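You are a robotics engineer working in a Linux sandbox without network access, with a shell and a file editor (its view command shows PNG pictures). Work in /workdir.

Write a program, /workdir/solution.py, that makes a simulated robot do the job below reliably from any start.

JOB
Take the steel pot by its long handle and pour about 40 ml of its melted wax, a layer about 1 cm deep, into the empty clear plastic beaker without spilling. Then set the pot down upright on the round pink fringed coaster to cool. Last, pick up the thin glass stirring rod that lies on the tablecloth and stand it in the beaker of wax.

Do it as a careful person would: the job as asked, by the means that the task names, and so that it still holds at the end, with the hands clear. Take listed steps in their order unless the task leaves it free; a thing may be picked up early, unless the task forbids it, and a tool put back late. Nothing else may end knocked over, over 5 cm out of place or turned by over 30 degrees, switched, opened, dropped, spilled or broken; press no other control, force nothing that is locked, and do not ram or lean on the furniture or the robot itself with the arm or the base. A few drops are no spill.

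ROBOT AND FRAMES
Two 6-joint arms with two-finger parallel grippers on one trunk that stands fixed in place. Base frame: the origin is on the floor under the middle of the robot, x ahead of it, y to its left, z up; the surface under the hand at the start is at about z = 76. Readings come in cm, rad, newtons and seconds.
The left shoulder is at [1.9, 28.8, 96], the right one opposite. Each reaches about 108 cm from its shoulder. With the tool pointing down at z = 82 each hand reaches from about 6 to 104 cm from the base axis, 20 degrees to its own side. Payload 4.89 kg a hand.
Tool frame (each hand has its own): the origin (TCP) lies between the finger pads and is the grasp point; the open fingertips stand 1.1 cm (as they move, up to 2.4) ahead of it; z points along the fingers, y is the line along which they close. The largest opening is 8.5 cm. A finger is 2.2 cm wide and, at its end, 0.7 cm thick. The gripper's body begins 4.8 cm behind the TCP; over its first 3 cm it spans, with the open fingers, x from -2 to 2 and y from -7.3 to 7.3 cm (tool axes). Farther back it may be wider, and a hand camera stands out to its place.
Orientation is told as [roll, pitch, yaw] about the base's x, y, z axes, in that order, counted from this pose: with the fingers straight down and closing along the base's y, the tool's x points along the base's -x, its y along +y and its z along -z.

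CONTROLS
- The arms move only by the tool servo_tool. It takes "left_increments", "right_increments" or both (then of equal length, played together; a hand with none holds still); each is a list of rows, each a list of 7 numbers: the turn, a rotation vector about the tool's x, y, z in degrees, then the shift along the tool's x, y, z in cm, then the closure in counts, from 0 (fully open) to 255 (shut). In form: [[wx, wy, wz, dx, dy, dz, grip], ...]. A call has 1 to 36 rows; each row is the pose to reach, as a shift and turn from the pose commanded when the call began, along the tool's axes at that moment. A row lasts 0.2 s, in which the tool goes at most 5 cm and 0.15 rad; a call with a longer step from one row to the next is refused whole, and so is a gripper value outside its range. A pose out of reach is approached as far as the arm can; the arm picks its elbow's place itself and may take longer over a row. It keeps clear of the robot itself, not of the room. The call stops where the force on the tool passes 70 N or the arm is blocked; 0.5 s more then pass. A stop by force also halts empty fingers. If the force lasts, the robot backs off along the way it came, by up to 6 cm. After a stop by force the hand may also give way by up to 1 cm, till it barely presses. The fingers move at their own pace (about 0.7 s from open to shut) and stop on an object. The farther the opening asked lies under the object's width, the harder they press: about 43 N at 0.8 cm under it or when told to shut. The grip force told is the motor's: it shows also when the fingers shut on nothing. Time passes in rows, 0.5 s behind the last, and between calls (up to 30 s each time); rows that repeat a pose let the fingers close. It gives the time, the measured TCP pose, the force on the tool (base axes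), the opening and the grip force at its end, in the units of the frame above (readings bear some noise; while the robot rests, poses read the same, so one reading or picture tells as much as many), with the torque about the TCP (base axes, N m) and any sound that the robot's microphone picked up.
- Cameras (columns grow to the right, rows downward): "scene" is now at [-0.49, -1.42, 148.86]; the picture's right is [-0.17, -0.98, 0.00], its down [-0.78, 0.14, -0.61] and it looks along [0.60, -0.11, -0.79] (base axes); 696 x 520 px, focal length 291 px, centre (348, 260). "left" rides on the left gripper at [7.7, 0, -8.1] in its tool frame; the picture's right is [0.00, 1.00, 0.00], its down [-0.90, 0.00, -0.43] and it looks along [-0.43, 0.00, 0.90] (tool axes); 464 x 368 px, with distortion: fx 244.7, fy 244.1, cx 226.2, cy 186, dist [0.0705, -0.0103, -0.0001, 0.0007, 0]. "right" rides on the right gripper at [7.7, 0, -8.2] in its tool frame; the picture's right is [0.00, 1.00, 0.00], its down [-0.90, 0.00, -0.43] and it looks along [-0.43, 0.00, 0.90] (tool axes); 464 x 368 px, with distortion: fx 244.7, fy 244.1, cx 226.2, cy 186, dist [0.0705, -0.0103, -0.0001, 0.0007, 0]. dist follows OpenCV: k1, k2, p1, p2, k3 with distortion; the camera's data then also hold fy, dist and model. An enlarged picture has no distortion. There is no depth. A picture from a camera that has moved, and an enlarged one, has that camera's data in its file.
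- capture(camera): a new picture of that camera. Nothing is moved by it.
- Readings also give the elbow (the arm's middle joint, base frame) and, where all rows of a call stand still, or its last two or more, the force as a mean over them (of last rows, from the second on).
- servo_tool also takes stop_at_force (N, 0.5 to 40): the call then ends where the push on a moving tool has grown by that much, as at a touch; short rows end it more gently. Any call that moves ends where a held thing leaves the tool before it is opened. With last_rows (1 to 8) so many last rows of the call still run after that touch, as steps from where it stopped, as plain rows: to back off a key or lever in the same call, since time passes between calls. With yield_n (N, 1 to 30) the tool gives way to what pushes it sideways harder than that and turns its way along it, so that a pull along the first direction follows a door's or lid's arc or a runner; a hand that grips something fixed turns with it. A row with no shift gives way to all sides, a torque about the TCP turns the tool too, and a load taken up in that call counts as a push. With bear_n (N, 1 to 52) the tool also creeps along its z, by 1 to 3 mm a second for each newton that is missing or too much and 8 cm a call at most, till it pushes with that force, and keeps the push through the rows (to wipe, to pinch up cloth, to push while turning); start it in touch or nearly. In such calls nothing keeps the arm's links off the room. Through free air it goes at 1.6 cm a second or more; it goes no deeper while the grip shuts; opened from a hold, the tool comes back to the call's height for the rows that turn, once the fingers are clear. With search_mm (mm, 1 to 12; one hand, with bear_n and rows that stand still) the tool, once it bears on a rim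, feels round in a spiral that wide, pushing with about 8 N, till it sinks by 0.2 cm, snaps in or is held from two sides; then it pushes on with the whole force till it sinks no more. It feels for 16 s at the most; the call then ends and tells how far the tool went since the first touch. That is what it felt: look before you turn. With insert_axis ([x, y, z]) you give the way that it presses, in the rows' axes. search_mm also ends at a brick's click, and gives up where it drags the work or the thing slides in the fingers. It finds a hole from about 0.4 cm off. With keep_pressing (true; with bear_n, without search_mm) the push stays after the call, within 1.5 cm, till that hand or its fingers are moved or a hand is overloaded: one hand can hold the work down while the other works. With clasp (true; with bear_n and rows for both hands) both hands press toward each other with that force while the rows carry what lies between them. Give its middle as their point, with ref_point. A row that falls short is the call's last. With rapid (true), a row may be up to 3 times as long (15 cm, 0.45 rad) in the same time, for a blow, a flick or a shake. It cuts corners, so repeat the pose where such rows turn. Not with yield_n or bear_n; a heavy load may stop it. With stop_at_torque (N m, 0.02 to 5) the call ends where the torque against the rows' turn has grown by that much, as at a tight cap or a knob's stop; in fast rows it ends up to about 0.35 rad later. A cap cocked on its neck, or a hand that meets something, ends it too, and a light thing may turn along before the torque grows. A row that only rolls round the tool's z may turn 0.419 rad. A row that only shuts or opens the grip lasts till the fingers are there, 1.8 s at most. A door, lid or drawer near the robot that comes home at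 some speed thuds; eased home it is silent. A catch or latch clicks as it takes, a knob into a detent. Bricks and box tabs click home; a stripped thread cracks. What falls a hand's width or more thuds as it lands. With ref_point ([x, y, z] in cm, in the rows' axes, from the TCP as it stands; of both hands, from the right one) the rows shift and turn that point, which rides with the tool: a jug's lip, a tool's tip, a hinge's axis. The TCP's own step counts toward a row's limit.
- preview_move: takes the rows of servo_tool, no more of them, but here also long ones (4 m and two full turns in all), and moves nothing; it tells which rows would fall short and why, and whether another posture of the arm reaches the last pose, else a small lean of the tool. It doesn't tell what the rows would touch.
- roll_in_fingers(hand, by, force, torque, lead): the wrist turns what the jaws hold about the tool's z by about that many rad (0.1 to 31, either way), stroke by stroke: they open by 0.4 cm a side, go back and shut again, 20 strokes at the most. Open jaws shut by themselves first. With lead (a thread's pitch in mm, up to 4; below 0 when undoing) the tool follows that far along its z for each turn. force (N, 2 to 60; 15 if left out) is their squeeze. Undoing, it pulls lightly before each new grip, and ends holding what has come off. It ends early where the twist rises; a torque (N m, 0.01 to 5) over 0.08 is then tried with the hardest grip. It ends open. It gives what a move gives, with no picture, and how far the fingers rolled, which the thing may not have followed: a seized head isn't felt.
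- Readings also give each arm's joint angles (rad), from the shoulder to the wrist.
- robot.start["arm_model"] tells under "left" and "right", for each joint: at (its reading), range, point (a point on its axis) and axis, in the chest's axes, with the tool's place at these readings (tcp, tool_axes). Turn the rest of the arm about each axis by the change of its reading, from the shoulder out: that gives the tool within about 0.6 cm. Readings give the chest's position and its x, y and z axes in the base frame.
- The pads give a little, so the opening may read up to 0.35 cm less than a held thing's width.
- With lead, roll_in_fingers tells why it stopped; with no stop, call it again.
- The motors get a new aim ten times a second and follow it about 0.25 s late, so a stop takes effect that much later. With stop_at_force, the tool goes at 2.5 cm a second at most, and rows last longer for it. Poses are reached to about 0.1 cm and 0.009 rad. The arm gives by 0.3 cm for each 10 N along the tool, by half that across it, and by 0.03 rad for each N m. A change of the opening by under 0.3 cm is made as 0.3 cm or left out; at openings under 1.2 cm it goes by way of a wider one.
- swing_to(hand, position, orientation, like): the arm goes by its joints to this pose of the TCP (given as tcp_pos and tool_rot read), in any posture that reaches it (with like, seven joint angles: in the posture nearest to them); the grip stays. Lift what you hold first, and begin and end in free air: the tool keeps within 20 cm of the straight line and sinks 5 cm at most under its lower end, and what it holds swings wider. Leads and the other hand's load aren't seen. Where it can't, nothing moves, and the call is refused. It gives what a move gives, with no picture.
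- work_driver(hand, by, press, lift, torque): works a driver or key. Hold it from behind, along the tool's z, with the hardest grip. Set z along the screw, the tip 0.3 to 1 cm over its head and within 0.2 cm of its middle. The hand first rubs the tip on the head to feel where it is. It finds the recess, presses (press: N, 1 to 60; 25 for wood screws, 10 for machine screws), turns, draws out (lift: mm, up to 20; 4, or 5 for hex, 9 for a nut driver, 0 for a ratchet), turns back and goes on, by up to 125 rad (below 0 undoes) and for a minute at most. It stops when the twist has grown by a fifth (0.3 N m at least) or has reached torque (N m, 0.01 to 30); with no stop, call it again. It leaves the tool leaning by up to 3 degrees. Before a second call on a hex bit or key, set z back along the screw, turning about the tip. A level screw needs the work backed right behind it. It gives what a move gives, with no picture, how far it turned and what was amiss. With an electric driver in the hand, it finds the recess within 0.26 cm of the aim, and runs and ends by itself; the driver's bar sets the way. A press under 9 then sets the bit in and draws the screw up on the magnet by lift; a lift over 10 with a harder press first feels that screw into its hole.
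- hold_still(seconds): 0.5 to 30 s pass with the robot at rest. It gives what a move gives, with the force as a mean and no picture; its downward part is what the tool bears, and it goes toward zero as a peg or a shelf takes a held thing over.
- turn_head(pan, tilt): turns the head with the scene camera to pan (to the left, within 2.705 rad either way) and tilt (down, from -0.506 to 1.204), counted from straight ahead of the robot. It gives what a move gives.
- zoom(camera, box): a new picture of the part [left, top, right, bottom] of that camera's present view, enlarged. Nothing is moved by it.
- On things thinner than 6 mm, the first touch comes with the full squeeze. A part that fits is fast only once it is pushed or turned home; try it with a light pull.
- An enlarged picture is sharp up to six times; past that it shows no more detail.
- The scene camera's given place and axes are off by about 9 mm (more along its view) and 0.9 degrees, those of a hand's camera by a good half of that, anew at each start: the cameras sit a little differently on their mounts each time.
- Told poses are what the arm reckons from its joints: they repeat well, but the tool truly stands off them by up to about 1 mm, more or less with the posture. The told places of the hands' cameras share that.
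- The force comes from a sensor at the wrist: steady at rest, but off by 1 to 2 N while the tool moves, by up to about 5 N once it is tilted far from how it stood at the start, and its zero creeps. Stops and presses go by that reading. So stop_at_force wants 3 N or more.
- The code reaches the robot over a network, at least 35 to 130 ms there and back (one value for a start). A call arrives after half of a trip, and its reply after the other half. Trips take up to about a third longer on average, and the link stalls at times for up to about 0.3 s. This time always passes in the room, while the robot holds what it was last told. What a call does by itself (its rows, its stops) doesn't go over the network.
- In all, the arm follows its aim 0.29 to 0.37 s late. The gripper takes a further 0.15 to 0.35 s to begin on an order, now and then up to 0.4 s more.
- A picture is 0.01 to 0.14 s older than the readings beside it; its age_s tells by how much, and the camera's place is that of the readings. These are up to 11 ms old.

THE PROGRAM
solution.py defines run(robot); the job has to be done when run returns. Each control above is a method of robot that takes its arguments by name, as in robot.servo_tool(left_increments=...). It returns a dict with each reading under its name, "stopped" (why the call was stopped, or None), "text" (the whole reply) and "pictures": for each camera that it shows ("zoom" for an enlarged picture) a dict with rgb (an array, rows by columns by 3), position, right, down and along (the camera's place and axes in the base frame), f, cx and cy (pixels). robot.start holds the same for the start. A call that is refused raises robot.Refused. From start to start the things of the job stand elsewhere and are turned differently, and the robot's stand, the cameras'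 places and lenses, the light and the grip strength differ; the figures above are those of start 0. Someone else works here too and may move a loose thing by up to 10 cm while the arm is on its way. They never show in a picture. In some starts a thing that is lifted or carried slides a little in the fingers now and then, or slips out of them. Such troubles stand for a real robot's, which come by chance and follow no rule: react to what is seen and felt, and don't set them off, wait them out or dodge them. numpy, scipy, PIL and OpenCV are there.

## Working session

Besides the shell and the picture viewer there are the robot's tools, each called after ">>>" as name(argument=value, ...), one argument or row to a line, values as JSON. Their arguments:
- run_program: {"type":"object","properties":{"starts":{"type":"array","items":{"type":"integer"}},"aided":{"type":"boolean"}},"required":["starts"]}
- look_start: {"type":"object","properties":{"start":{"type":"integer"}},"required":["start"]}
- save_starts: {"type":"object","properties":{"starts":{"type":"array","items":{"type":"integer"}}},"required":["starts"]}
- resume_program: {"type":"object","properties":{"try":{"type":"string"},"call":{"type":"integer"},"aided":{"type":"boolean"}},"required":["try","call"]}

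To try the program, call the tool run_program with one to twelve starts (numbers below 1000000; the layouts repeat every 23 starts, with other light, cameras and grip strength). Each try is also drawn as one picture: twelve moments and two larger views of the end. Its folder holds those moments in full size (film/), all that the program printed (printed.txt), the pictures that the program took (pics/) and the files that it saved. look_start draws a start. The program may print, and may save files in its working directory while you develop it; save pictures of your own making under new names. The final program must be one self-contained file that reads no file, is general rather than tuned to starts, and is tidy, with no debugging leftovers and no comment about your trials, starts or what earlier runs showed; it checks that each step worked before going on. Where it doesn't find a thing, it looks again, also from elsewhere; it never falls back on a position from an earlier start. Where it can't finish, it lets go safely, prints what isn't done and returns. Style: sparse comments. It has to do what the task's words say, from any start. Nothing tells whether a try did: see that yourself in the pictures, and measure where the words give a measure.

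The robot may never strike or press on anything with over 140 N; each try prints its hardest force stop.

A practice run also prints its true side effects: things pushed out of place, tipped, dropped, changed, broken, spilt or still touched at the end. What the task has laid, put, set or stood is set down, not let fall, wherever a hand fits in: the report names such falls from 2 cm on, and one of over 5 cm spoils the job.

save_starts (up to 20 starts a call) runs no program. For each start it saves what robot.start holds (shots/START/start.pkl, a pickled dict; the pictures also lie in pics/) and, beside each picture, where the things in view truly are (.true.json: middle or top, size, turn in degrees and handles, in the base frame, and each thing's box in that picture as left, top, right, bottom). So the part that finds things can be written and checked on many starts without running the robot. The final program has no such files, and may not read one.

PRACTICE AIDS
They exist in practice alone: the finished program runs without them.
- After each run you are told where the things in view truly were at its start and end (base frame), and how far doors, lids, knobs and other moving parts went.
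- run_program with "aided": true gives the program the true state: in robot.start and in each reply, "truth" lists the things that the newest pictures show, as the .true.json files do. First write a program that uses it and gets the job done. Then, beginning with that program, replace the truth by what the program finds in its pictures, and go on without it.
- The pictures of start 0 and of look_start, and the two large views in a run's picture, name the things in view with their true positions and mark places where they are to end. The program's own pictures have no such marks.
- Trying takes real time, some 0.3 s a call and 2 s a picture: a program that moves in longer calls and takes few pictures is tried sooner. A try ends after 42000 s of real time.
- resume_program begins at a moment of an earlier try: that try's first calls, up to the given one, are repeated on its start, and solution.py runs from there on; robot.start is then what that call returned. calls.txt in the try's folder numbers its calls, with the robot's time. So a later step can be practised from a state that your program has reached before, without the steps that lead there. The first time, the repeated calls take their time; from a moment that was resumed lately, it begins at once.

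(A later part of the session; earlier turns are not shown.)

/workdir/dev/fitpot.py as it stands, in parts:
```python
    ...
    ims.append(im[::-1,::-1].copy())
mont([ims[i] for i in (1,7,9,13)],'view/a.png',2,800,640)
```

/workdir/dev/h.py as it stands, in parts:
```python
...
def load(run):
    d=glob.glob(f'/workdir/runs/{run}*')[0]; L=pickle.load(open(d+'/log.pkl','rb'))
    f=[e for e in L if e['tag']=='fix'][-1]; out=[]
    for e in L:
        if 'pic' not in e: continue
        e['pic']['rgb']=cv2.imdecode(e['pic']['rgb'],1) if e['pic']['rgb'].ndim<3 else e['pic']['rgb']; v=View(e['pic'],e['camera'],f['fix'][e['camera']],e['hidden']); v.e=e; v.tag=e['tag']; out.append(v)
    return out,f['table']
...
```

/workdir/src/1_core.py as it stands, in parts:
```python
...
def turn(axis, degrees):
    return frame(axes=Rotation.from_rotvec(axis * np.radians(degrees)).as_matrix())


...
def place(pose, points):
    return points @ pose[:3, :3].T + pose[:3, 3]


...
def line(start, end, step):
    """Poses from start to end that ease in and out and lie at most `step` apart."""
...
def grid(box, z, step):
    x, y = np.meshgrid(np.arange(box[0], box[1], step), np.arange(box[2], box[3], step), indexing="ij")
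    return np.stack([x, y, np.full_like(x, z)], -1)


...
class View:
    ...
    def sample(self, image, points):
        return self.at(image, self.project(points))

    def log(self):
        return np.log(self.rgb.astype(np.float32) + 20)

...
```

>>> run_program(
  starts=[7,10,4,9,13,14],
  aided=true,
)

```text
start 7: the program ran to its end; ended at 193 s after 113 calls; force stops 0; side effects: none; picture: runs/021_start7/film.png
truly, at the start (base frame, cm): melting pot middle [82.5, 15.6, 86.4], turned -91.0 degrees; plastic beaker middle [81.8, -0.5, 81.6], turned -132.0 degrees; fringed coaster middle [63.8, 6.6, 76.2], turned 61.0 degrees; glass stirring rod middle [48.0, -18.0, 76.2], turned -90.0 degrees; wax beaker top [81.8, -0.5, 77.5], turned -132.0 degrees; empty tealight tin middle [79.9, 42.8, 87.0], turned -107.0 degrees; empty tealight tin middle [82.5, 35.6, 86.8], turned -93.0 degrees; power strip switch middle [66.9, 31.2, 79.0], turned to 12.0 degrees (shut -12.0, open 12.0); empty tealight tin middle [80.0, 39.6, 85.5], turned -90.0 degrees; empty tealight tin middle [81.3, 35.2, 84.7], turned -74.0 degrees; empty tealight tin middle [85.1, 34.5, 87.2], turned -80.0 degrees; empty tealight tin middle [80.3, 37.2, 84.0], turned -91.0 degrees; hot plate plug middle [75.0, 31.3, 79.0], turned -90.0 degrees; empty tealight tin middle [83.6, 40.2, 86.0], turned 172.0 degrees; empty tealight tin middle [81.8, 43.3, 85.7], turned -103.0 degrees; empty tealight tin middle [87.9, 36.5, 87.8], turned -76.0 degrees
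truly, at the end (base frame, cm): melting pot middle [82.5, 15.6, 86.4], turned -91.0 degrees; plastic beaker middle [81.8, -0.5, 81.6], turned -132.0 degrees; fringed coaster middle [63.8, 6.6, 76.2], turned 61.0 degrees; glass stirring rod middle [83.0, 0.7, 84.2], turned -77.0 degrees; wax beaker top [81.8, -0.5, 77.5], turned -132.0 degrees; power strip switch middle [66.9, 31.2, 79.0], turned to 12.0 degrees (shut -12.0, open 12.0); empty tealight tin middle [79.9, 42.8, 87.0], turned -107.0 degrees
truly, parts that move: power strip switch turns from -12 (shut) to 12 (open) degrees: 12 at the start, 12 to 12 on the way, 12 at the end; heat dial turns from 0 (shut) to 180 (open) degrees: 0 at the start, 0 to 0 on the way, 0 at the end
[74]  find rod 0.671 err [-1.8, 0.2, 0.1] 2.4 BAD 
[101]   MOVED glass stirring rod [48.0, -18.0, 76.2] -> [53.1, -14.9, 76.2] -90.0 90.0 90 at take_rod tcp [ 54. -18.  96.]
[131]   MOVED glass stirring rod [53.1, -14.9, 76.2] -> [39.9, -14.9, 76.2] 90.0 89.0 90 at take_rod tcp [ 46. -15.  96.]
depth 0.0 tilt 0

start 10: the program ran to its end; ended at 209 s after 143 calls; force stops 0; side effects: none; picture: runs/021_start10/film.png
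truly, at the start (base frame, cm): melting pot middle [82.2, 16.2, 86.4], turned -90.0 degrees; plastic beaker middle [81.8, -0.5, 81.6], turned -132.0 degrees; fringed coaster middle [62.0, -2.2, 76.2], turned -60.0 degrees; glass stirring rod middle [48.0, -18.0, 76.2], turned -90.0 degrees; wax beaker top [81.8, -0.5, 77.5], turned -132.0 degrees; paper tissue middle [72.4, -15.2, 76.5], its own corners [[73.8, -10.4, 76.2], [73.4, -10.4, 76.2], [73.4, -10.4, 76.3], [73.8, -10.5, 76.4]], 28% lying open; paper tissue middle [73.1, -16.4, 76.7], its own corners [[73.5, -11.4, 76.6], [73.1, -11.4, 76.6], [73.1, -11.4, 76.7], [73.5, -11.5, 76.7]], 29% lying open; paper tissue middle [72.3, -13.7, 76.2], its own corners [[74.5, -9.2, 76.0], [74.1, -9.1, 76.1], [74.0, -9.1, 76.1], [74.4, -9.3, 76.2]], 29% lying open; power strip switch middle [66.9, 31.2, 79.0], turned to 12.0 degrees (shut -12.0, open 12.0)
truly, at the end (base frame, cm): melting pot middle [82.2, 16.2, 86.4], turned -90.0 degrees; plastic beaker middle [81.8, -0.5, 81.6], turned -132.0 degrees; fringed coaster middle [62.0, -2.2, 76.2], turned -60.0 degrees; glass stirring rod middle [39.8, -17.8, 76.2], turned -90.0 degrees; wax beaker top [81.8, -0.5, 77.5], turned -132.0 degrees; empty tealight tin middle [79.9, 42.8, 87.0], turned -107.0 degrees
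truly, parts that move: power strip switch turns from -12 (shut) to 12 (open) degrees: 12 at the start, 12 to 12 on the way, 12 at the end; heat dial turns from 0 (shut) to 180 (open) degrees: 0 at the start, 0 to 0 on the way, 0 at the end
[104]   MOVED glass stirring rod [48.0, -18.0, 76.2] -> [39.8, -17.8, 76.2] -90.0 -90.0 90 at take_rod tcp [ 46. -18.  96.]
[104]  find rod 0.657 err [3.1, -0.0, -0.0] -0.2 BAD 
[107]  find rod 0.573 err [2.8, 0.1, -0.0] 1.8 BAD 
[110]  find rod 0.314 err [18.8, 23.6, -0.0] 69.2 BAD 
[116]  find rod 0.699 err [3.0, -0.0, -0.0] 0.2 BAD 
[118]  find rod 0.651 err [3.1, 0.1, -0.0] 1.7 BAD 
[122]  find rod 0.583 err [2.8, 0.1, -0.0] 1.7 BAD 
[124]  find rod 0.165 err [13.3, 26.3, -0.0] 74.8 BAD 
[130]  find rod 0.713 err [3.3, 0.1, -0.0] 1.3 BAD 
[132]  find rod 0.705 err [3.1, 0.1, -0.0] 1.7 BAD 
[136]  find rod 0.581 err [2.8, 0.1, -0.0] 1.7 BAD 
[138]  find rod 0.344 err [19.2, 23.3, -0.0] 64.8 BAD 
[144]  find rod 0.704 err [2.5, 0.0, -0.0] 0.2 BAD 
[146]  find rod 0.662 err [3.1, 0.0, -0.0] 0.3 BAD 
[150]  find rod 0.551 err [2.8, 0.0, -0.0] 1.7 BAD 
[152]  find rod 0.168 err [13.3, 26.3, -0.0] 75.1 BAD 
[158]  find rod 0.704 err [3.1, 0.0, -0.0] 0.7 BAD 
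[161]  find rod 0.658 err [3.0, 0.1, -0.0] 1.9 BAD 
[163]  find rod 0.583 err [2.9, 0.1, -0.0] 1.8 BAD 
[166]  find rod 0.032 err [21.0, 27.9, -0.0] 68.7 BAD 
[172]  find rod 0.711 err [3.1, 0.0, -0.0] 1.2 BAD 
[174]  find rod 0.668 err [3.2, 0.1, -0.0] 1.8 BAD 
[178]  find rod 0.585 err [3.1, 0.0, -0.0] -0.1 BAD 
[180]  find rod 0.400 err [20.3, 24.0, -0.0] 59.7 BAD 
[186]  find rod 0.673 err [3.2, 0.0, -0.0] 1.1 BAD 
[189]  find rod 0.673 err [3.0, 0.1, -0.0] 1.7 BAD 
[191]  find rod 0.588 err [2.8, 0.1, -0.0] 1.6 BAD 
[194]  find rod 0.164 err [13.2, 26.4, -0.0] 76.8 BAD 
[200]  find rod 0.718 err [3.2, 0.0, -0.0] 1.4 BAD 
Not done: stand the rod in the beaker, see that the pot is still on the coaster. Stopped because the rod could not be gripped.
depth 0.0 tilt 0

start 4: the program ran to its end; ended at 173 s after 112 calls; force stops 0; side effects: none; picture: runs/021_start4/film.png
truly, at the start (base frame, cm): melting pot middle [78.2, 12.4, 86.4], turned -109.0 degrees; plastic beaker middle [76.8, -5.5, 81.6], turned -132.0 degrees; fringed coaster middle [53.4, -2.4, 76.2], turned -114.0 degrees; glass stirring rod middle [43.0, -23.0, 76.2], turned -90.0 degrees; wax beaker top [76.8, -5.5, 77.5], turned -132.0 degrees; paper tissue middle [68.1, -21.4, 76.7], its own corners [[68.5, -16.4, 76.6], [68.1, -16.4, 76.6], [68.1, -16.4, 76.7], [68.5, -16.5, 76.7]], 29% lying open; paper tissue middle [67.4, -20.2, 76.5], its own corners [[68.8, -15.4, 76.2], [68.4, -15.4, 76.2], [68.4, -15.4, 76.3], [68.8, -15.5, 76.4]], 28% lying open; paper tissue middle [67.3, -18.7, 76.2], its own corners [[69.5, -14.2, 76.0], [69.1, -14.1, 76.1], [69.0, -14.1, 76.1], [69.4, -14.3, 76.2]], 29% lying open; wicked tealight tin middle [76.7, -28.1, 77.0], turned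 4.0 degrees; wicked tealight tin middle [80.6, -28.1, 77.0], turned 17.0 degrees; glass votive candle middle [83.9, -43.0, 78.6], turned -84.0 degrees; wicked tealight tin middle [79.8, -24.3, 77.1], turned -157.0 degrees
truly, at the end (base frame, cm): melting pot middle [78.2, 12.4, 86.4], turned -109.0 degrees; plastic beaker middle [76.8, -5.5, 81.6], turned -132.0 degrees; fringed coaster middle [53.4, -2.4, 76.2], turned -114.0 degrees; glass stirring rod middle [34.8, -22.8, 76.2], turned -91.0 degrees; wax beaker top [76.8, -5.5, 77.5], turned -132.0 degrees; empty tealight tin middle [74.9, 37.8, 87.0], turned -107.0 degrees; empty tealight tin middle [75.0, 34.6, 85.5], turned -90.0 degrees; power strip switch middle [61.9, 26.2, 79.0], turned to 12.0 degrees (shut -12.0, open 12.0); empty tealight tin middle [77.5, 30.6, 86.8], turned -93.0 degrees; empty tealight tin middle [78.6, 35.2, 86.0], turned 172.0 degrees; empty tealight tin middle [80.1, 29.5, 87.2], turned -80.0 degrees; empty tealight tin middle [80.9, 38.1, 85.9], turned -103.0 degrees; empty tealight tin middle [82.1, 36.7, 87.3], turned -89.0 degrees; hot plate plug middle [70.0, 26.3, 79.0], turned -90.0 degrees; power strip middle [66.3, 26.3, 77.4], turned -90.0 degrees
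truly, parts that move: power strip switch turns from -12 (shut) to 12 (open) degrees: 12 at the start, 12 to 12 on the way, 12 at the end; heat dial turns from 0 (shut) to 180 (open) degrees: 0 at the start, 0 to 0 on the way, 0 at the end
[105]   MOVED glass stirring rod [43.0, -23.0, 76.2] -> [34.8, -22.8, 76.2] -90.0 -91.0 90 at take_rod tcp [ 41. -23.  96.]
[105]  find rod 0.672 err [3.0, 0.0, 0.1] 1.2 BAD 
[108]  find rod 0.535 err [2.9, -0.0, 0.1] 0.4 BAD 
[111]  find rod 0.190 err [13.2, 25.2, 0.1] 75.2 BAD 
[122]  find rod 0.545 err [3.1, 0.0, 0.1] 1.5 BAD 
[125]  find rod 0.650 err [2.9, 0.1, 0.1] 2.4 BAD 
[129]  find rod 0.567 err [2.9, 0.1, 0.1] 2.6 BAD 
[131]  find rod 0.044 err [15.1, 29.5, 0.1] 76.1 BAD 
[137]  find rod 0.688 err [2.9, 0.0, 0.1] 1.8 BAD 
[142]  find rod 0.529 err [2.9, 0.1, 0.1] 1.8 BAD 
[149]  find rod 0.532 err [3.0, 0.0, 0.1] 1.4 BAD 
[155]  find rod 0.563 err [2.9, 0.0, 0.1] 1.3 BAD 
[162]  find rod 0.543 err [3.0, 0.0, 0.1] 1.3 BAD 
Not done: stand the rod in the beaker, see that the pot is still on the coaster. Stopped because the rod could not be gripped.
depth 0.0 tilt 0

start 9: the program ran to its end; ended at 202 s after 141 calls; force stops 0; side effects: glass rod was dragged, not carried; picture: runs/021_start9/film.png
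truly, at the start (base frame, cm): melting pot middle [78.2, 12.4, 86.4], turned -109.0 degrees; plastic beaker middle [76.8, -5.5, 81.6], turned -132.0 degrees; fringed coaster middle [57.3, -1.4, 76.2], turned 87.0 degrees; glass stirring rod middle [43.0, -23.0, 76.2], turned -90.0 degrees; wax beaker top [76.8, -5.5, 77.5], turned -132.0 degrees; power strip switch middle [61.9, 26.2, 79.0], turned to 12.0 degrees (shut -12.0, open 12.0); empty tealight tin middle [77.5, 30.6, 86.8], turned -93.0 degrees; hot plate plug middle [70.0, 26.3, 79.0], turned -90.0 degrees; empty tealight tin middle [76.3, 30.2, 84.7], turned -74.0 degrees; empty tealight tin middle [80.1, 29.5, 87.2], turned -80.0 degrees; power strip middle [66.3, 26.3, 77.4], turned -90.0 degrees; empty tealight tin middle [75.0, 34.6, 85.5], turned -90.0 degrees; empty tealight tin middle [74.9, 37.8, 87.0], turned -107.0 degrees; hot plate cord middle [63.8, 20.7, 74.9]; empty tealight tin middle [82.9, 31.5, 87.8], turned -76.0 degrees; empty tealight tin middle [78.6, 35.2, 86.0], turned 172.0 degrees
truly, at the end (base frame, cm): melting pot middle [78.2, 12.4, 86.4], turned -109.0 degrees; plastic beaker middle [76.8, -5.5, 81.6], turned -132.0 degrees; fringed coaster middle [57.3, -1.4, 76.2], turned 87.0 degrees; glass stirring rod middle [41.1, -32.4, 76.2], turned -92.0 degrees; wax beaker top [76.8, -5.5, 77.5], turned -132.0 degrees; empty tealight tin middle [74.9, 37.8, 87.0], turned -107.0 degrees; empty tealight tin middle [75.0, 34.6, 85.5], turned -90.0 degrees; power strip switch middle [61.9, 26.2, 79.0], turned to 12.0 degrees (shut -12.0, open 12.0); empty tealight tin middle [77.5, 30.6, 86.8], turned -93.0 degrees; empty tealight tin middle [78.6, 35.2, 86.0], turned 172.0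 degrees; empty tealight tin middle [80.1, 29.5, 87.2], turned -80.0 degrees; empty tealight tin middle [80.9, 38.1, 85.9], turned -103.0 degrees; empty tealight tin middle [82.1, 36.7, 87.3], turned -89.0 degrees; hot plate plug middle [70.0, 26.3, 79.0], turned -90.0 degrees; power strip middle [66.3, 26.3, 77.4], turned -90.0 degrees
truly, parts that move: power strip switch turns from -12 (shut) to 12 (open) degrees: 12 at the start, 12 to 12 on the way, 12 at the end; heat dial turns from 0 (shut) to 180 (open) degrees: 0 at the start, 0 to 0 on the way, 0 at the end
[97]   MOVED glass stirring rod [43.0, -23.0, 76.2] -> [41.1, -32.4, 76.2] -90.0 -92.0 90 at take_rod tcp [ 49. -23.  96.]
[105]  find rod 0.397 err [-1.9, 0.2, -0.1] 1.5 BAD 
[118]  find rod 0.393 err [0.1, -0.0, -0.1] -0.2 BAD 
[132]  find rod 0.388 err [0.1, -0.0, -0.1] -0.2 BAD 
[146]  find rod 0.384 err [0.1, -0.0, -0.1] -0.2 BAD 
[159]  find rod 0.374 err [0.1, -0.0, -0.1] -0.1 BAD 
[173]  find rod 0.393 err [0.1, -0.0, -0.1] -0.0 BAD 
[187]  find rod 0.378 err [-2.4, 0.1, -0.1] -0.2 BAD 
Not done: stand the rod in the beaker, see that the pot is still on the coaster. Stopped because the rod could not be gripped.
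depth 0.0 tilt 0

start 13: the program ran to its end; ended at 213 s after 146 calls; force stops 0; side effects: none; picture: runs/021_start13/film.png
truly, at the start (base frame, cm): melting pot middle [78.2, 17.4, 86.4], turned -109.0 degrees; plastic beaker middle [76.8, -0.5, 81.6], turned -132.0 degrees; fringed coaster middle [52.0, -0.3, 76.2], turned -37.0 degrees; glass stirring rod middle [43.0, -18.0, 76.2], turned -90.0 degrees; wax beaker top [76.8, -0.5, 77.5], turned -132.0 degrees; power strip switch middle [61.9, 31.2, 79.0], turned to 12.0 degrees (shut -12.0, open 12.0); paper tissue middle [68.1, -16.4, 76.7], its own corners [[68.5, -11.4, 76.6], [68.1, -11.4, 76.6], [68.1, -11.4, 76.7], [68.5, -11.5, 76.7]], 29% lying open; paper tissue middle [67.4, -15.2, 76.5], its own corners [[68.8, -10.4, 76.2], [68.4, -10.4, 76.2], [68.4, -10.4, 76.3], [68.8, -10.5, 76.4]], 28% lying open; empty tealight tin middle [77.5, 35.6, 86.8], turned -93.0 degrees; empty tealight tin middle [80.1, 34.5, 87.2], turned -80.0 degrees; hot plate plug middle [70.0, 31.3, 79.0], turned -90.0 degrees; empty tealight tin middle [76.3, 35.2, 84.7], turned -74.0 degrees; paper tissue middle [67.3, -13.7, 76.2], its own corners [[69.5, -9.2, 76.0], [69.1, -9.1, 76.1], [69.0, -9.1, 76.1], [69.4, -9.3, 76.2]], 29% lying open
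truly, at the end (base frame, cm): melting pot middle [78.2, 17.4, 86.4], turned -109.0 degrees; plastic beaker middle [76.8, -0.5, 81.6], turned -132.0 degrees; fringed coaster middle [52.0, -0.3, 76.2], turned -37.0 degrees; glass stirring rod middle [34.9, -17.9, 76.2], turned -90.0 degrees; wax beaker top [76.8, -0.5, 77.5], turned -132.0 degrees; empty tealight tin middle [74.9, 42.8, 87.0], turned -107.0 degrees; power strip switch middle [61.9, 31.2, 79.0], turned to 12.0 degrees (shut -12.0, open 12.0); empty tealight tin middle [75.0, 39.6, 85.5], turned -90.0 degrees; empty tealight tin middle [77.5, 35.6, 86.8], turned -93.0 degrees; empty tealight tin middle [78.6, 40.2, 86.0], turned 172.0 degrees; hot plate plug middle [70.0, 31.3, 79.0], turned -90.0 degrees; empty tealight tin middle [80.1, 34.5, 87.2], turned -80.0 degrees; power strip middle [66.3, 31.3, 77.4], turned -90.0 degrees; empty tealight tin middle [82.1, 41.7, 87.3], turned -89.0 degrees; empty tealight tin middle [80.9, 43.1, 85.9], turned -103.0 degrees; empty tealight tin middle [82.9, 36.5, 87.8], turned -76.0 degrees
truly, parts that move: power strip switch turns from -12 (shut) to 12 (open) degrees: 12 at the start, 12 to 12 on the way, 12 at the end; heat dial turns from 0 (shut) to 180 (open) degrees: 0 at the start, 0 to 0 on the way, 0 at the end
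[105]   MOVED glass stirring rod [43.0, -18.0, 76.2] -> [34.9, -17.9, 76.2] -90.0 -90.0 90 at take_rod tcp [ 41. -18.  96.]
[105]  find rod 0.627 err [3.3, 0.1, 0.2] 1.6 BAD 
[107]  find rod 0.682 err [3.1, 0.1, 0.2] 1.9 BAD 
[111]  find rod 0.561 err [2.3, -0.0, 0.2] 0.7 BAD 
[113]  find rod 0.000 err [9.1, 30.6, 0.2] 81.7 BAD 
[119]  find rod 0.685 err [3.0, 0.0, 0.2] 0.5 BAD 
[122]  find rod 0.655 err [2.3, 0.1, 0.2] 1.6 BAD 
[125]  find rod 0.524 err [2.7, 0.1, 0.2] 1.8 BAD 
[128]  find rod 0.064 err [18.9, 12.9, 0.2] 83.2 BAD 
[133]  find rod 0.688 err [3.1, 0.1, 0.2] 1.5 BAD 
[136]  find rod 0.689 err [2.8, 0.1, 0.2] 1.8 BAD 
[139]  find rod 0.540 err [2.8, 0.1, 0.2] 1.7 BAD 
[142]  find rod 0.169 err [10.3, 17.8, 0.2] -52.7 BAD 
[147]  find rod 0.701 err [3.0, 0.1, 0.2] 1.6 BAD 
[150]  find rod 0.668 err [3.0, 0.1, 0.2] 1.9 BAD 
[153]  find rod 0.564 err [3.0, 0.1, 0.2] 1.9 BAD 
[156]  find rod 0.117 err [20.5, 14.8, 0.2] 74.7 BAD 
[161]  find rod 0.708 err [2.6, 0.0, 0.2] 1.1 BAD 
[164]  find rod 0.638 err [2.9, 0.1, 0.2] 1.8 BAD 
[167]  find rod 0.541 err [2.3, -0.0, 0.2] 0.4 BAD 
[170]  find rod 0.000 err [9.9, 30.7, 0.2] 77.2 BAD 
[175]  find rod 0.682 err [2.4, -0.0, 0.2] 0.5 BAD 
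[178]  find rod 0.678 err [3.1, 0.1, 0.2] 1.9 BAD 
[180]  find rod 0.554 err [2.3, 0.0, 0.2] 1.9 BAD 
[183]  find rod 0.230 err [15.3, 10.4, 0.2] -49.1 BAD 
[189]  find rod 0.650 err [3.0, 0.0, 0.2] 0.9 BAD 
[192]  find rod 0.651 err [3.0, 0.1, 0.2] 1.9 BAD 
[195]  find rod 0.554 err [2.3, 0.0, 0.2] 2.0 BAD 
[198]  find rod 0.000 err [9.3, 30.7, 0.2] 81.0 BAD 
[203]  find rod 0.649 err [2.9, 0.0, 0.2] 0.3 BAD 
Not done: stand the rod in the beaker, see that the pot is still on the coaster. Stopped because the rod could not be gripped.
depth 0.0 tilt 0

start 14: the program ran to its end; ended at 196 s after 128 calls; force stops 0; side effects: none; picture: runs/021_start14/film.png
truly, at the start (base frame, cm): melting pot middle [83.2, 22.4, 86.4], turned -109.0 degrees; plastic beaker middle [81.8, 4.5, 81.6], turned -132.0 degrees; fringed coaster middle [63.6, 2.5, 76.2], turned 68.0 degrees; glass stirring rod middle [48.0, -13.0, 76.2], turned -90.0 degrees; wax beaker top [81.8, 4.5, 77.5], turned -132.0 degrees; paper tissue middle [73.1, -11.4, 76.7], its own corners [[73.5, -6.4, 76.6], [73.1, -6.4, 76.6], [73.1, -6.4, 76.7], [73.5, -6.5, 76.7]], 29% lying open; paper tissue middle [72.4, -10.2, 76.5], its own corners [[73.8, -5.4, 76.2], [73.4, -5.4, 76.2], [73.4, -5.4, 76.3], [73.8, -5.5, 76.4]], 28% lying open; paper tissue middle [72.3, -8.7, 76.2], its own corners [[74.5, -4.2, 76.0], [74.1, -4.1, 76.1], [74.0, -4.1, 76.1], [74.4, -4.3, 76.2]], 29% lying open; wicked tealight tin middle [81.7, -18.1, 77.0], turned 4.0 degrees; wicked tealight tin middle [84.8, -14.3, 77.1], turned -157.0 degrees; wicked tealight tin middle [85.6, -18.1, 77.0], turned 17.0 degrees; wicked tealight tin middle [84.4, -10.3, 77.0], turned -57.0 degrees; wicked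 tealight tin middle [82.5, -6.8, 77.0], turned 126.0 degrees; glass votive candle middle [88.9, -33.0, 78.6], turned -84.0 degrees; wick holder stick middle [89.7, -20.6, 77.3], turned -164.0 degrees
truly, at the end (base frame, cm): melting pot middle [83.2, 22.4, 86.4], turned -109.0 degrees; plastic beaker middle [81.8, 4.5, 81.6], turned -132.0 degrees; fringed coaster middle [63.6, 2.5, 76.2], turned 68.0 degrees; glass stirring rod middle [40.8, -12.6, 76.2], turned 89.0 degrees; wax beaker top [81.8, 4.5, 77.5], turned -132.0 degrees; empty tealight tin middle [79.9, 47.8, 87.0], turned -107.0 degrees; power strip middle [71.3, 36.3, 77.4], turned -90.0 degrees; empty tealight tin middle [82.5, 40.6, 86.8], turned -93.0 degrees; hot plate plug middle [75.0, 36.3, 79.0], turned -90.0 degrees
truly, parts that move: power strip switch turns from -12 (shut) to 12 (open) degrees: 12 at the start, 12 to 12 on the way, 12 at the end; heat dial turns from 0 (shut) to 180 (open) degrees: 0 at the start, 0 to 0 on the way, 0 at the end
[108]   MOVED glass stirring rod [48.0, -13.0, 76.2] -> [40.8, -12.6, 76.2] -90.0 89.0 90 at take_rod tcp [ 46. -13.  96.]
[108]  find rod 0.632 err [2.6, -0.0, -0.1] 1.4 BAD 
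[110]  find rod 0.630 err [2.5, -0.0, -0.1] 1.2 BAD 
[114]  find rod 0.486 err [2.6, -0.0, -0.1] 1.2 BAD 
[118]  find rod 0.620 err [2.5, -0.0, -0.1] 1.1 BAD 
[121]  find rod 0.643 err [2.5, -0.0, -0.1] 1.0 BAD 
[124]  find rod 0.486 err [2.7, -0.0, -0.1] 1.7 BAD 
[129]  find rod 0.626 err [2.5, -0.0, -0.1] 1.0 BAD 
[132]  find rod 0.631 err [2.2, -0.1, -0.1] 1.0 BAD 
[135]  find rod 0.484 err [2.6, -0.1, -0.1] 1.1 BAD 
[140]  find rod 0.632 err [2.5, -0.1, -0.1] 1.1 BAD 
[142]  find rod 0.635 err [2.5, -0.0, -0.1] 1.0 BAD 
[145]  find rod 0.485 err [2.4, -0.0, -0.1] 1.3 BAD 
[150]  find rod 0.624 err [2.5, -0.1, -0.1] 1.0 BAD 
[152]  find rod 0.637 err [2.5, -0.0, -0.1] 1.1 BAD 
[156]  find rod 0.483 err [2.3, -0.1, -0.1] 1.4 BAD 
[160]  find rod 0.626 err [2.5, -0.1, -0.1] 1.0 BAD 
[164]  find rod 0.633 err [2.5, -0.0, -0.1] 1.2 BAD 
[167]  find rod 0.494 err [2.3, -0.0, -0.1] 1.3 BAD 
[171]  find rod 0.626 err [2.5, -0.1, -0.1] 1.0 BAD 
[174]  find rod 0.630 err [2.3, -0.1, -0.1] 1.2 BAD 
[177]  find rod 0.503 err [2.5, -0.1, -0.1] 1.0 BAD 
[180]  find rod 0.243 err [22.5, 24.2, -0.1] 53.0 BAD 
[186]  find rod 0.636 err [2.2, -0.1, -0.1] 0.8 BAD 
Not done: stand the rod in the beaker, see that the pot is still on the coaster. Stopped because the rod could not be gripped.
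depth 0.0 tilt 0
```

```bash
cd /workdir; cut -c1-200 runs/021_start7/dev.txt | head -70; echo; cut -c1-200 runs/021_start9/dev.txt | head -40
```

```text
[0] get_ready
[32] cal ({'left': [0.43, 0.29, 0.29, 0.34, -0.29, 0.88], 'right': [0.27, -0.28, 0.55, 0.51, -0.14, -0.14], 'scene': [0.37, 0.06, 0.94, 0.51, -0.46, -1.14]}, np.float64(76.06))
[51] edge [37.5, -27.0, 76.06] 0.0 1.0800000429153442
[51]  find pot 0.802 err [0.2, 0.0, 0.0] -0.2 
[51]  find beaker 0.537 err [1.6, -0.2, -1.1] 0.0 
[51]  find coaster 0.097 err [-0.0, 0.0, 0.1] 0.0 
[51]  find rod 0.811 err [-0.0, -0.0, 0.1] 0.2 5.8s
[51] pour_wax
[51] pour_wax -> True
[51] set_pot_on_coaster
[51] set_pot_on_coaster -> True
[70]  find beaker 0.571 err [0.1, -0.2, 0.1] 0.0 
[70] take_rod
[74]  find rod 0.671 err [-1.8, 0.2, 0.1] 2.4 BAD 
[74] rod_overhangs
[74] rod_overhangs -> False
[74] draw_rod_to_edge
[77]  find rod 0.732 err [0.0, -0.0, 0.1] -0.2 
[81]  find rod 0.837 err [0.1, -0.0, 0.1] -0.1 
[81] rod_overhangs
[81] rod_overhangs -> False
[81] draw_rod_to_edge
[84]  find rod 0.753 err [0.1, -0.0, 0.1] -0.0 
[86]  find rod 0.620 err [0.1, -0.0, 0.1] -0.1 
[93]   ! right stopped in row 10 (right hand): the force on the tool changed by as much as miss [0.02, -0.0, 0.63] 0.1 at [48.11, -18.05, 78.39] F [0.1, 0.0, 0.5]
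[94]   grip 255 w 0.0 gf 33.7 tcp [48.11, -18.05, 78.39] F [0.2, 0.0, 0.4]
[94] let_go_of_rod
[95]   grip 177 w 2.59 gf 0.0 tcp [48.11, -18.05, 78.39] F [0.2, -0.1, 0.5]
[101]   MOVED glass stirring rod [48.0, -18.0, 76.2] -> [53.1, -14.9, 76.2] -90.0 90.0 90 at take_rod tcp [ 54. -18.  96.]
[101]  find rod 0.989 err [0.1, -0.0, 0.1] -0.3 
[103]  find rod 0.984 err [0.1, -0.0, 0.1] -0.2 
[103] rod_overhangs
[103] rod_overhangs -> False
[103] draw_rod_to_edge
[106]  find rod 0.992 err [0.0, -0.0, 0.1] -0.2 
[108]  find rod 0.755 err [0.2, -0.0, 0.1] -0.4 
[115]   ! right stopped in row 12 (right hand): the force on the tool changed by as much as miss [0.01, -0.03, 0.64] 0.1 at [53.27, -14.98, 78.4] F [0.0, 0.1, 0.7]
[116]   grip 255 w 0.43 gf 38.3 tcp [53.27, -14.98, 78.42] F [-0.5, -0.3, 2.4]
[124] let_go_of_rod
[126]   grip 177 w 2.59 gf 0.1 tcp [40.03, -14.88, 78.47] F [0.2, -0.4, 0.6]
[131]   MOVED glass stirring rod [53.1, -14.9, 76.2] -> [39.9, -14.9, 76.2] 90.0 89.0 90 at take_rod tcp [ 46. -15.  96.]
[131]  find rod 0.809 err [0.3, -0.1, 0.1] 1.1 
[131] rod_overhangs
[131] rod_overhangs -> True
[131] grip_rod_end
[133]  find rod 0.716 err [0.3, -0.1, 0.1] 0.9 
[133] rod_overhangs
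[133] rod_overhangs -> True
[143]   grip 255 w 0.4 gf 37.7 tcp [35.2, -14.94, 76.17] F [-0.1, 0.3, 0.4]
[146] bring_rod_to_beaker
[158]   fit_held_rod 0.72 err [-0.1, -0.1, -0.3] tilt 20.3/20 change [0.0, -1.8, -0.0] [-0.0, -0.04, -0.1] w 0.4
[158]  find beaker 0.580 err [0.1, -0.1, 0.1] 0.0 
[160] bring_rod_to_beaker -> True
[160] lower_rod
[164]   fit_held_rod 0.58 err [0.0, -0.1, -0.3] tilt 21.7/22 change [-0.0, 0.0, 0.0] [0.0, -0.11, -0.0] w 0.4
[172] let_go_of_rod
[174]   grip 177 w 2.59 gf 0.1 tcp [84.66, 1.88, 89.59] F [-4.2, -1.2, 5.2]
[176] stand_back
[183] rod_in_beaker
[187]  find beaker 0.564 err [0.1, -0.1, 0.1] 0.0 
[187]   find_standing_rod 0.54 err [0.1, -0.0, 0.2] tilt 35.4/34 w 2.59
[187] rod_in_beaker -> True
[187] pot_on_coaster
[187] pot_on_coaster -> True
[187] finish
[192] stand_back
[192] wall 302 cpu 35 {'melting pot': ([82.5, 15.6, 86.4], -91.0, 0), 'plastic beaker': ([81.8, -0.5, 81.6], -132.0, 0), 'fringed coaster': ([63.8, 6.6, 76.2], 61.0, 0), 'glass stirring rod': ([83.0, 

[0] get_ready
[34] cal ({'left': [-0.12, -0.35, 0.09, 0.08, -0.33, -1.06], 'right': [0.05, 0.49, 0.15, 0.23, 0.49, 0.37], 'scene': [0.06, -0.74, -0.57, -0.36, -0.13, 0.3]}, np.float64(75.88))
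[53] edge [32.35, -27.0, 75.88] 0.0 1.059999942779541
[53]  find pot 0.808 err [-0.0, 0.1, -0.2] 0.1 
[53]  find beaker 0.545 err [1.4, 0.0, -1.2] 0.0 
[53]  find coaster 0.098 err [-0.1, 0.0, -0.1] 0.0 
[53]  find rod 0.621 err [0.0, -0.0, -0.1] -0.2 5.7s
[53] pour_wax
[53] pour_wax -> True
[53] set_pot_on_coaster
[53] set_pot_on_coaster -> True
[72]  find beaker 0.514 err [-0.1, 0.0, -0.0] 0.0 
[72] take_rod
[76]  find rod 0.830 err [0.0, 0.1, -0.1] 0.1 
[76] rod_overhangs
[76] rod_overhangs -> False
[76] draw_rod_to_edge
[79]  find rod 0.772 err [-0.0, -0.0, -0.1] -0.1 
[82]  find rod 0.615 err [0.1, -0.0, -0.1] 0.0 
[89]   ! right stopped in row 9 (right hand): the force on the tool changed by as much as  miss [0.0, 0.0, 0.82] 0.3 at [43.1, -23.01, 78.4] F [0.2, -0.2, -0.2]
[90]   grip 255 w 0.0 gf 32.6 tcp [43.1, -23.01, 78.4] F [-0.2, 0.1, -0.2]
[90] let_go_of_rod
[91]   grip 177 w 2.61 gf 0.1 tcp [43.12, -23.01, 78.41] F [-0.5, 0.6, -0.1]
[97]   MOVED glass stirring rod [43.0, -23.0, 76.2] -> [41.1, -32.4, 76.2] -90.0 -92.0 90 at take_rod tcp [ 49. -23.  96.]
[97]  find rod 0.685 err [-0.1, 0.2, -0.1] 0.2 
[99]  find rod 0.792 err [0.0, 0.1, -0.1] -1.1 
[99] rod_overhangs
[99] rod_overhangs -> False
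[99] draw_rod_to_edge
[102]  find rod 0.691 err [-0.0, -0.0, -0.1] -0.2 
[105]  find rod 0.397 err [-1.9, 0.2, -0.1] 1.5 BAD 
[105] make_room
[110]  find rod 0.850 err [0.0, -0.0, -0.1] -0.1 
[113]  find rod 0.795 err [0.0, 0.1, -0.1] -1.3 
[113] rod_overhangs
[113] rod_overhangs -> False
[113] draw_rod_to_edge
[116]  find rod 0.694 err [0.0, -0.0, -0.1] -0.3 
[118]  find rod 0.393 err [0.1, -0.0, -0.1] -0.2 BAD 
[118] make_room
```

```bash
cd /workdir && cat > /tmp/m6.py <<'E'
exec(open('/workdir/dev/h.py').read())
rows=[]
for run,ks in (('021_start10',(4,5,6,7)),('021_start14',(4,6)),('021_start9',(7,8)),('021_start4',(4,5))):
    V,table=load(run); F=[f for f in pickle.load(open(f'/workdir/runs/{run}/finds.pkl','rb')) if f['kind']=='rod']
    byi={}
    L=pickle.load(open(f'/workdir/runs/{run}/log.pkl','rb')); it=iter(V)
    for i,e in enumerate(L):
        if 'pic' in e: byi[i]=next(it)
    for k in ks:
        f=F[k]; T=f['true']; T=T@turn(Z,180) if T[0,0]<0 else T
        pts=place(T,grid((-13,13,-2.5,2.5),0,0.04))
        r=[]
        for i in f['views']:
            v=byi[i]; im=v.sample(v.rgb,pts)[...,::-1].transpose(1,0,2).copy()
            for x in (-8,8): cv2.line(im,(int((x+13)/.04),0),(int((x+13)/.04),12),(0,0,255),1)
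            cv2.putText(im,f"{run[4:]} {k} {v.camera} {f['score']:.2f}",(2,120),0,0.45,(0,255,255),1); r.append(im)
        rows.append(np.hstack(r))
cv2.imwrite('view/a.png',np.vstack(rows))
E
python3 /tmp/m6.py
```

```text
(no output)
```

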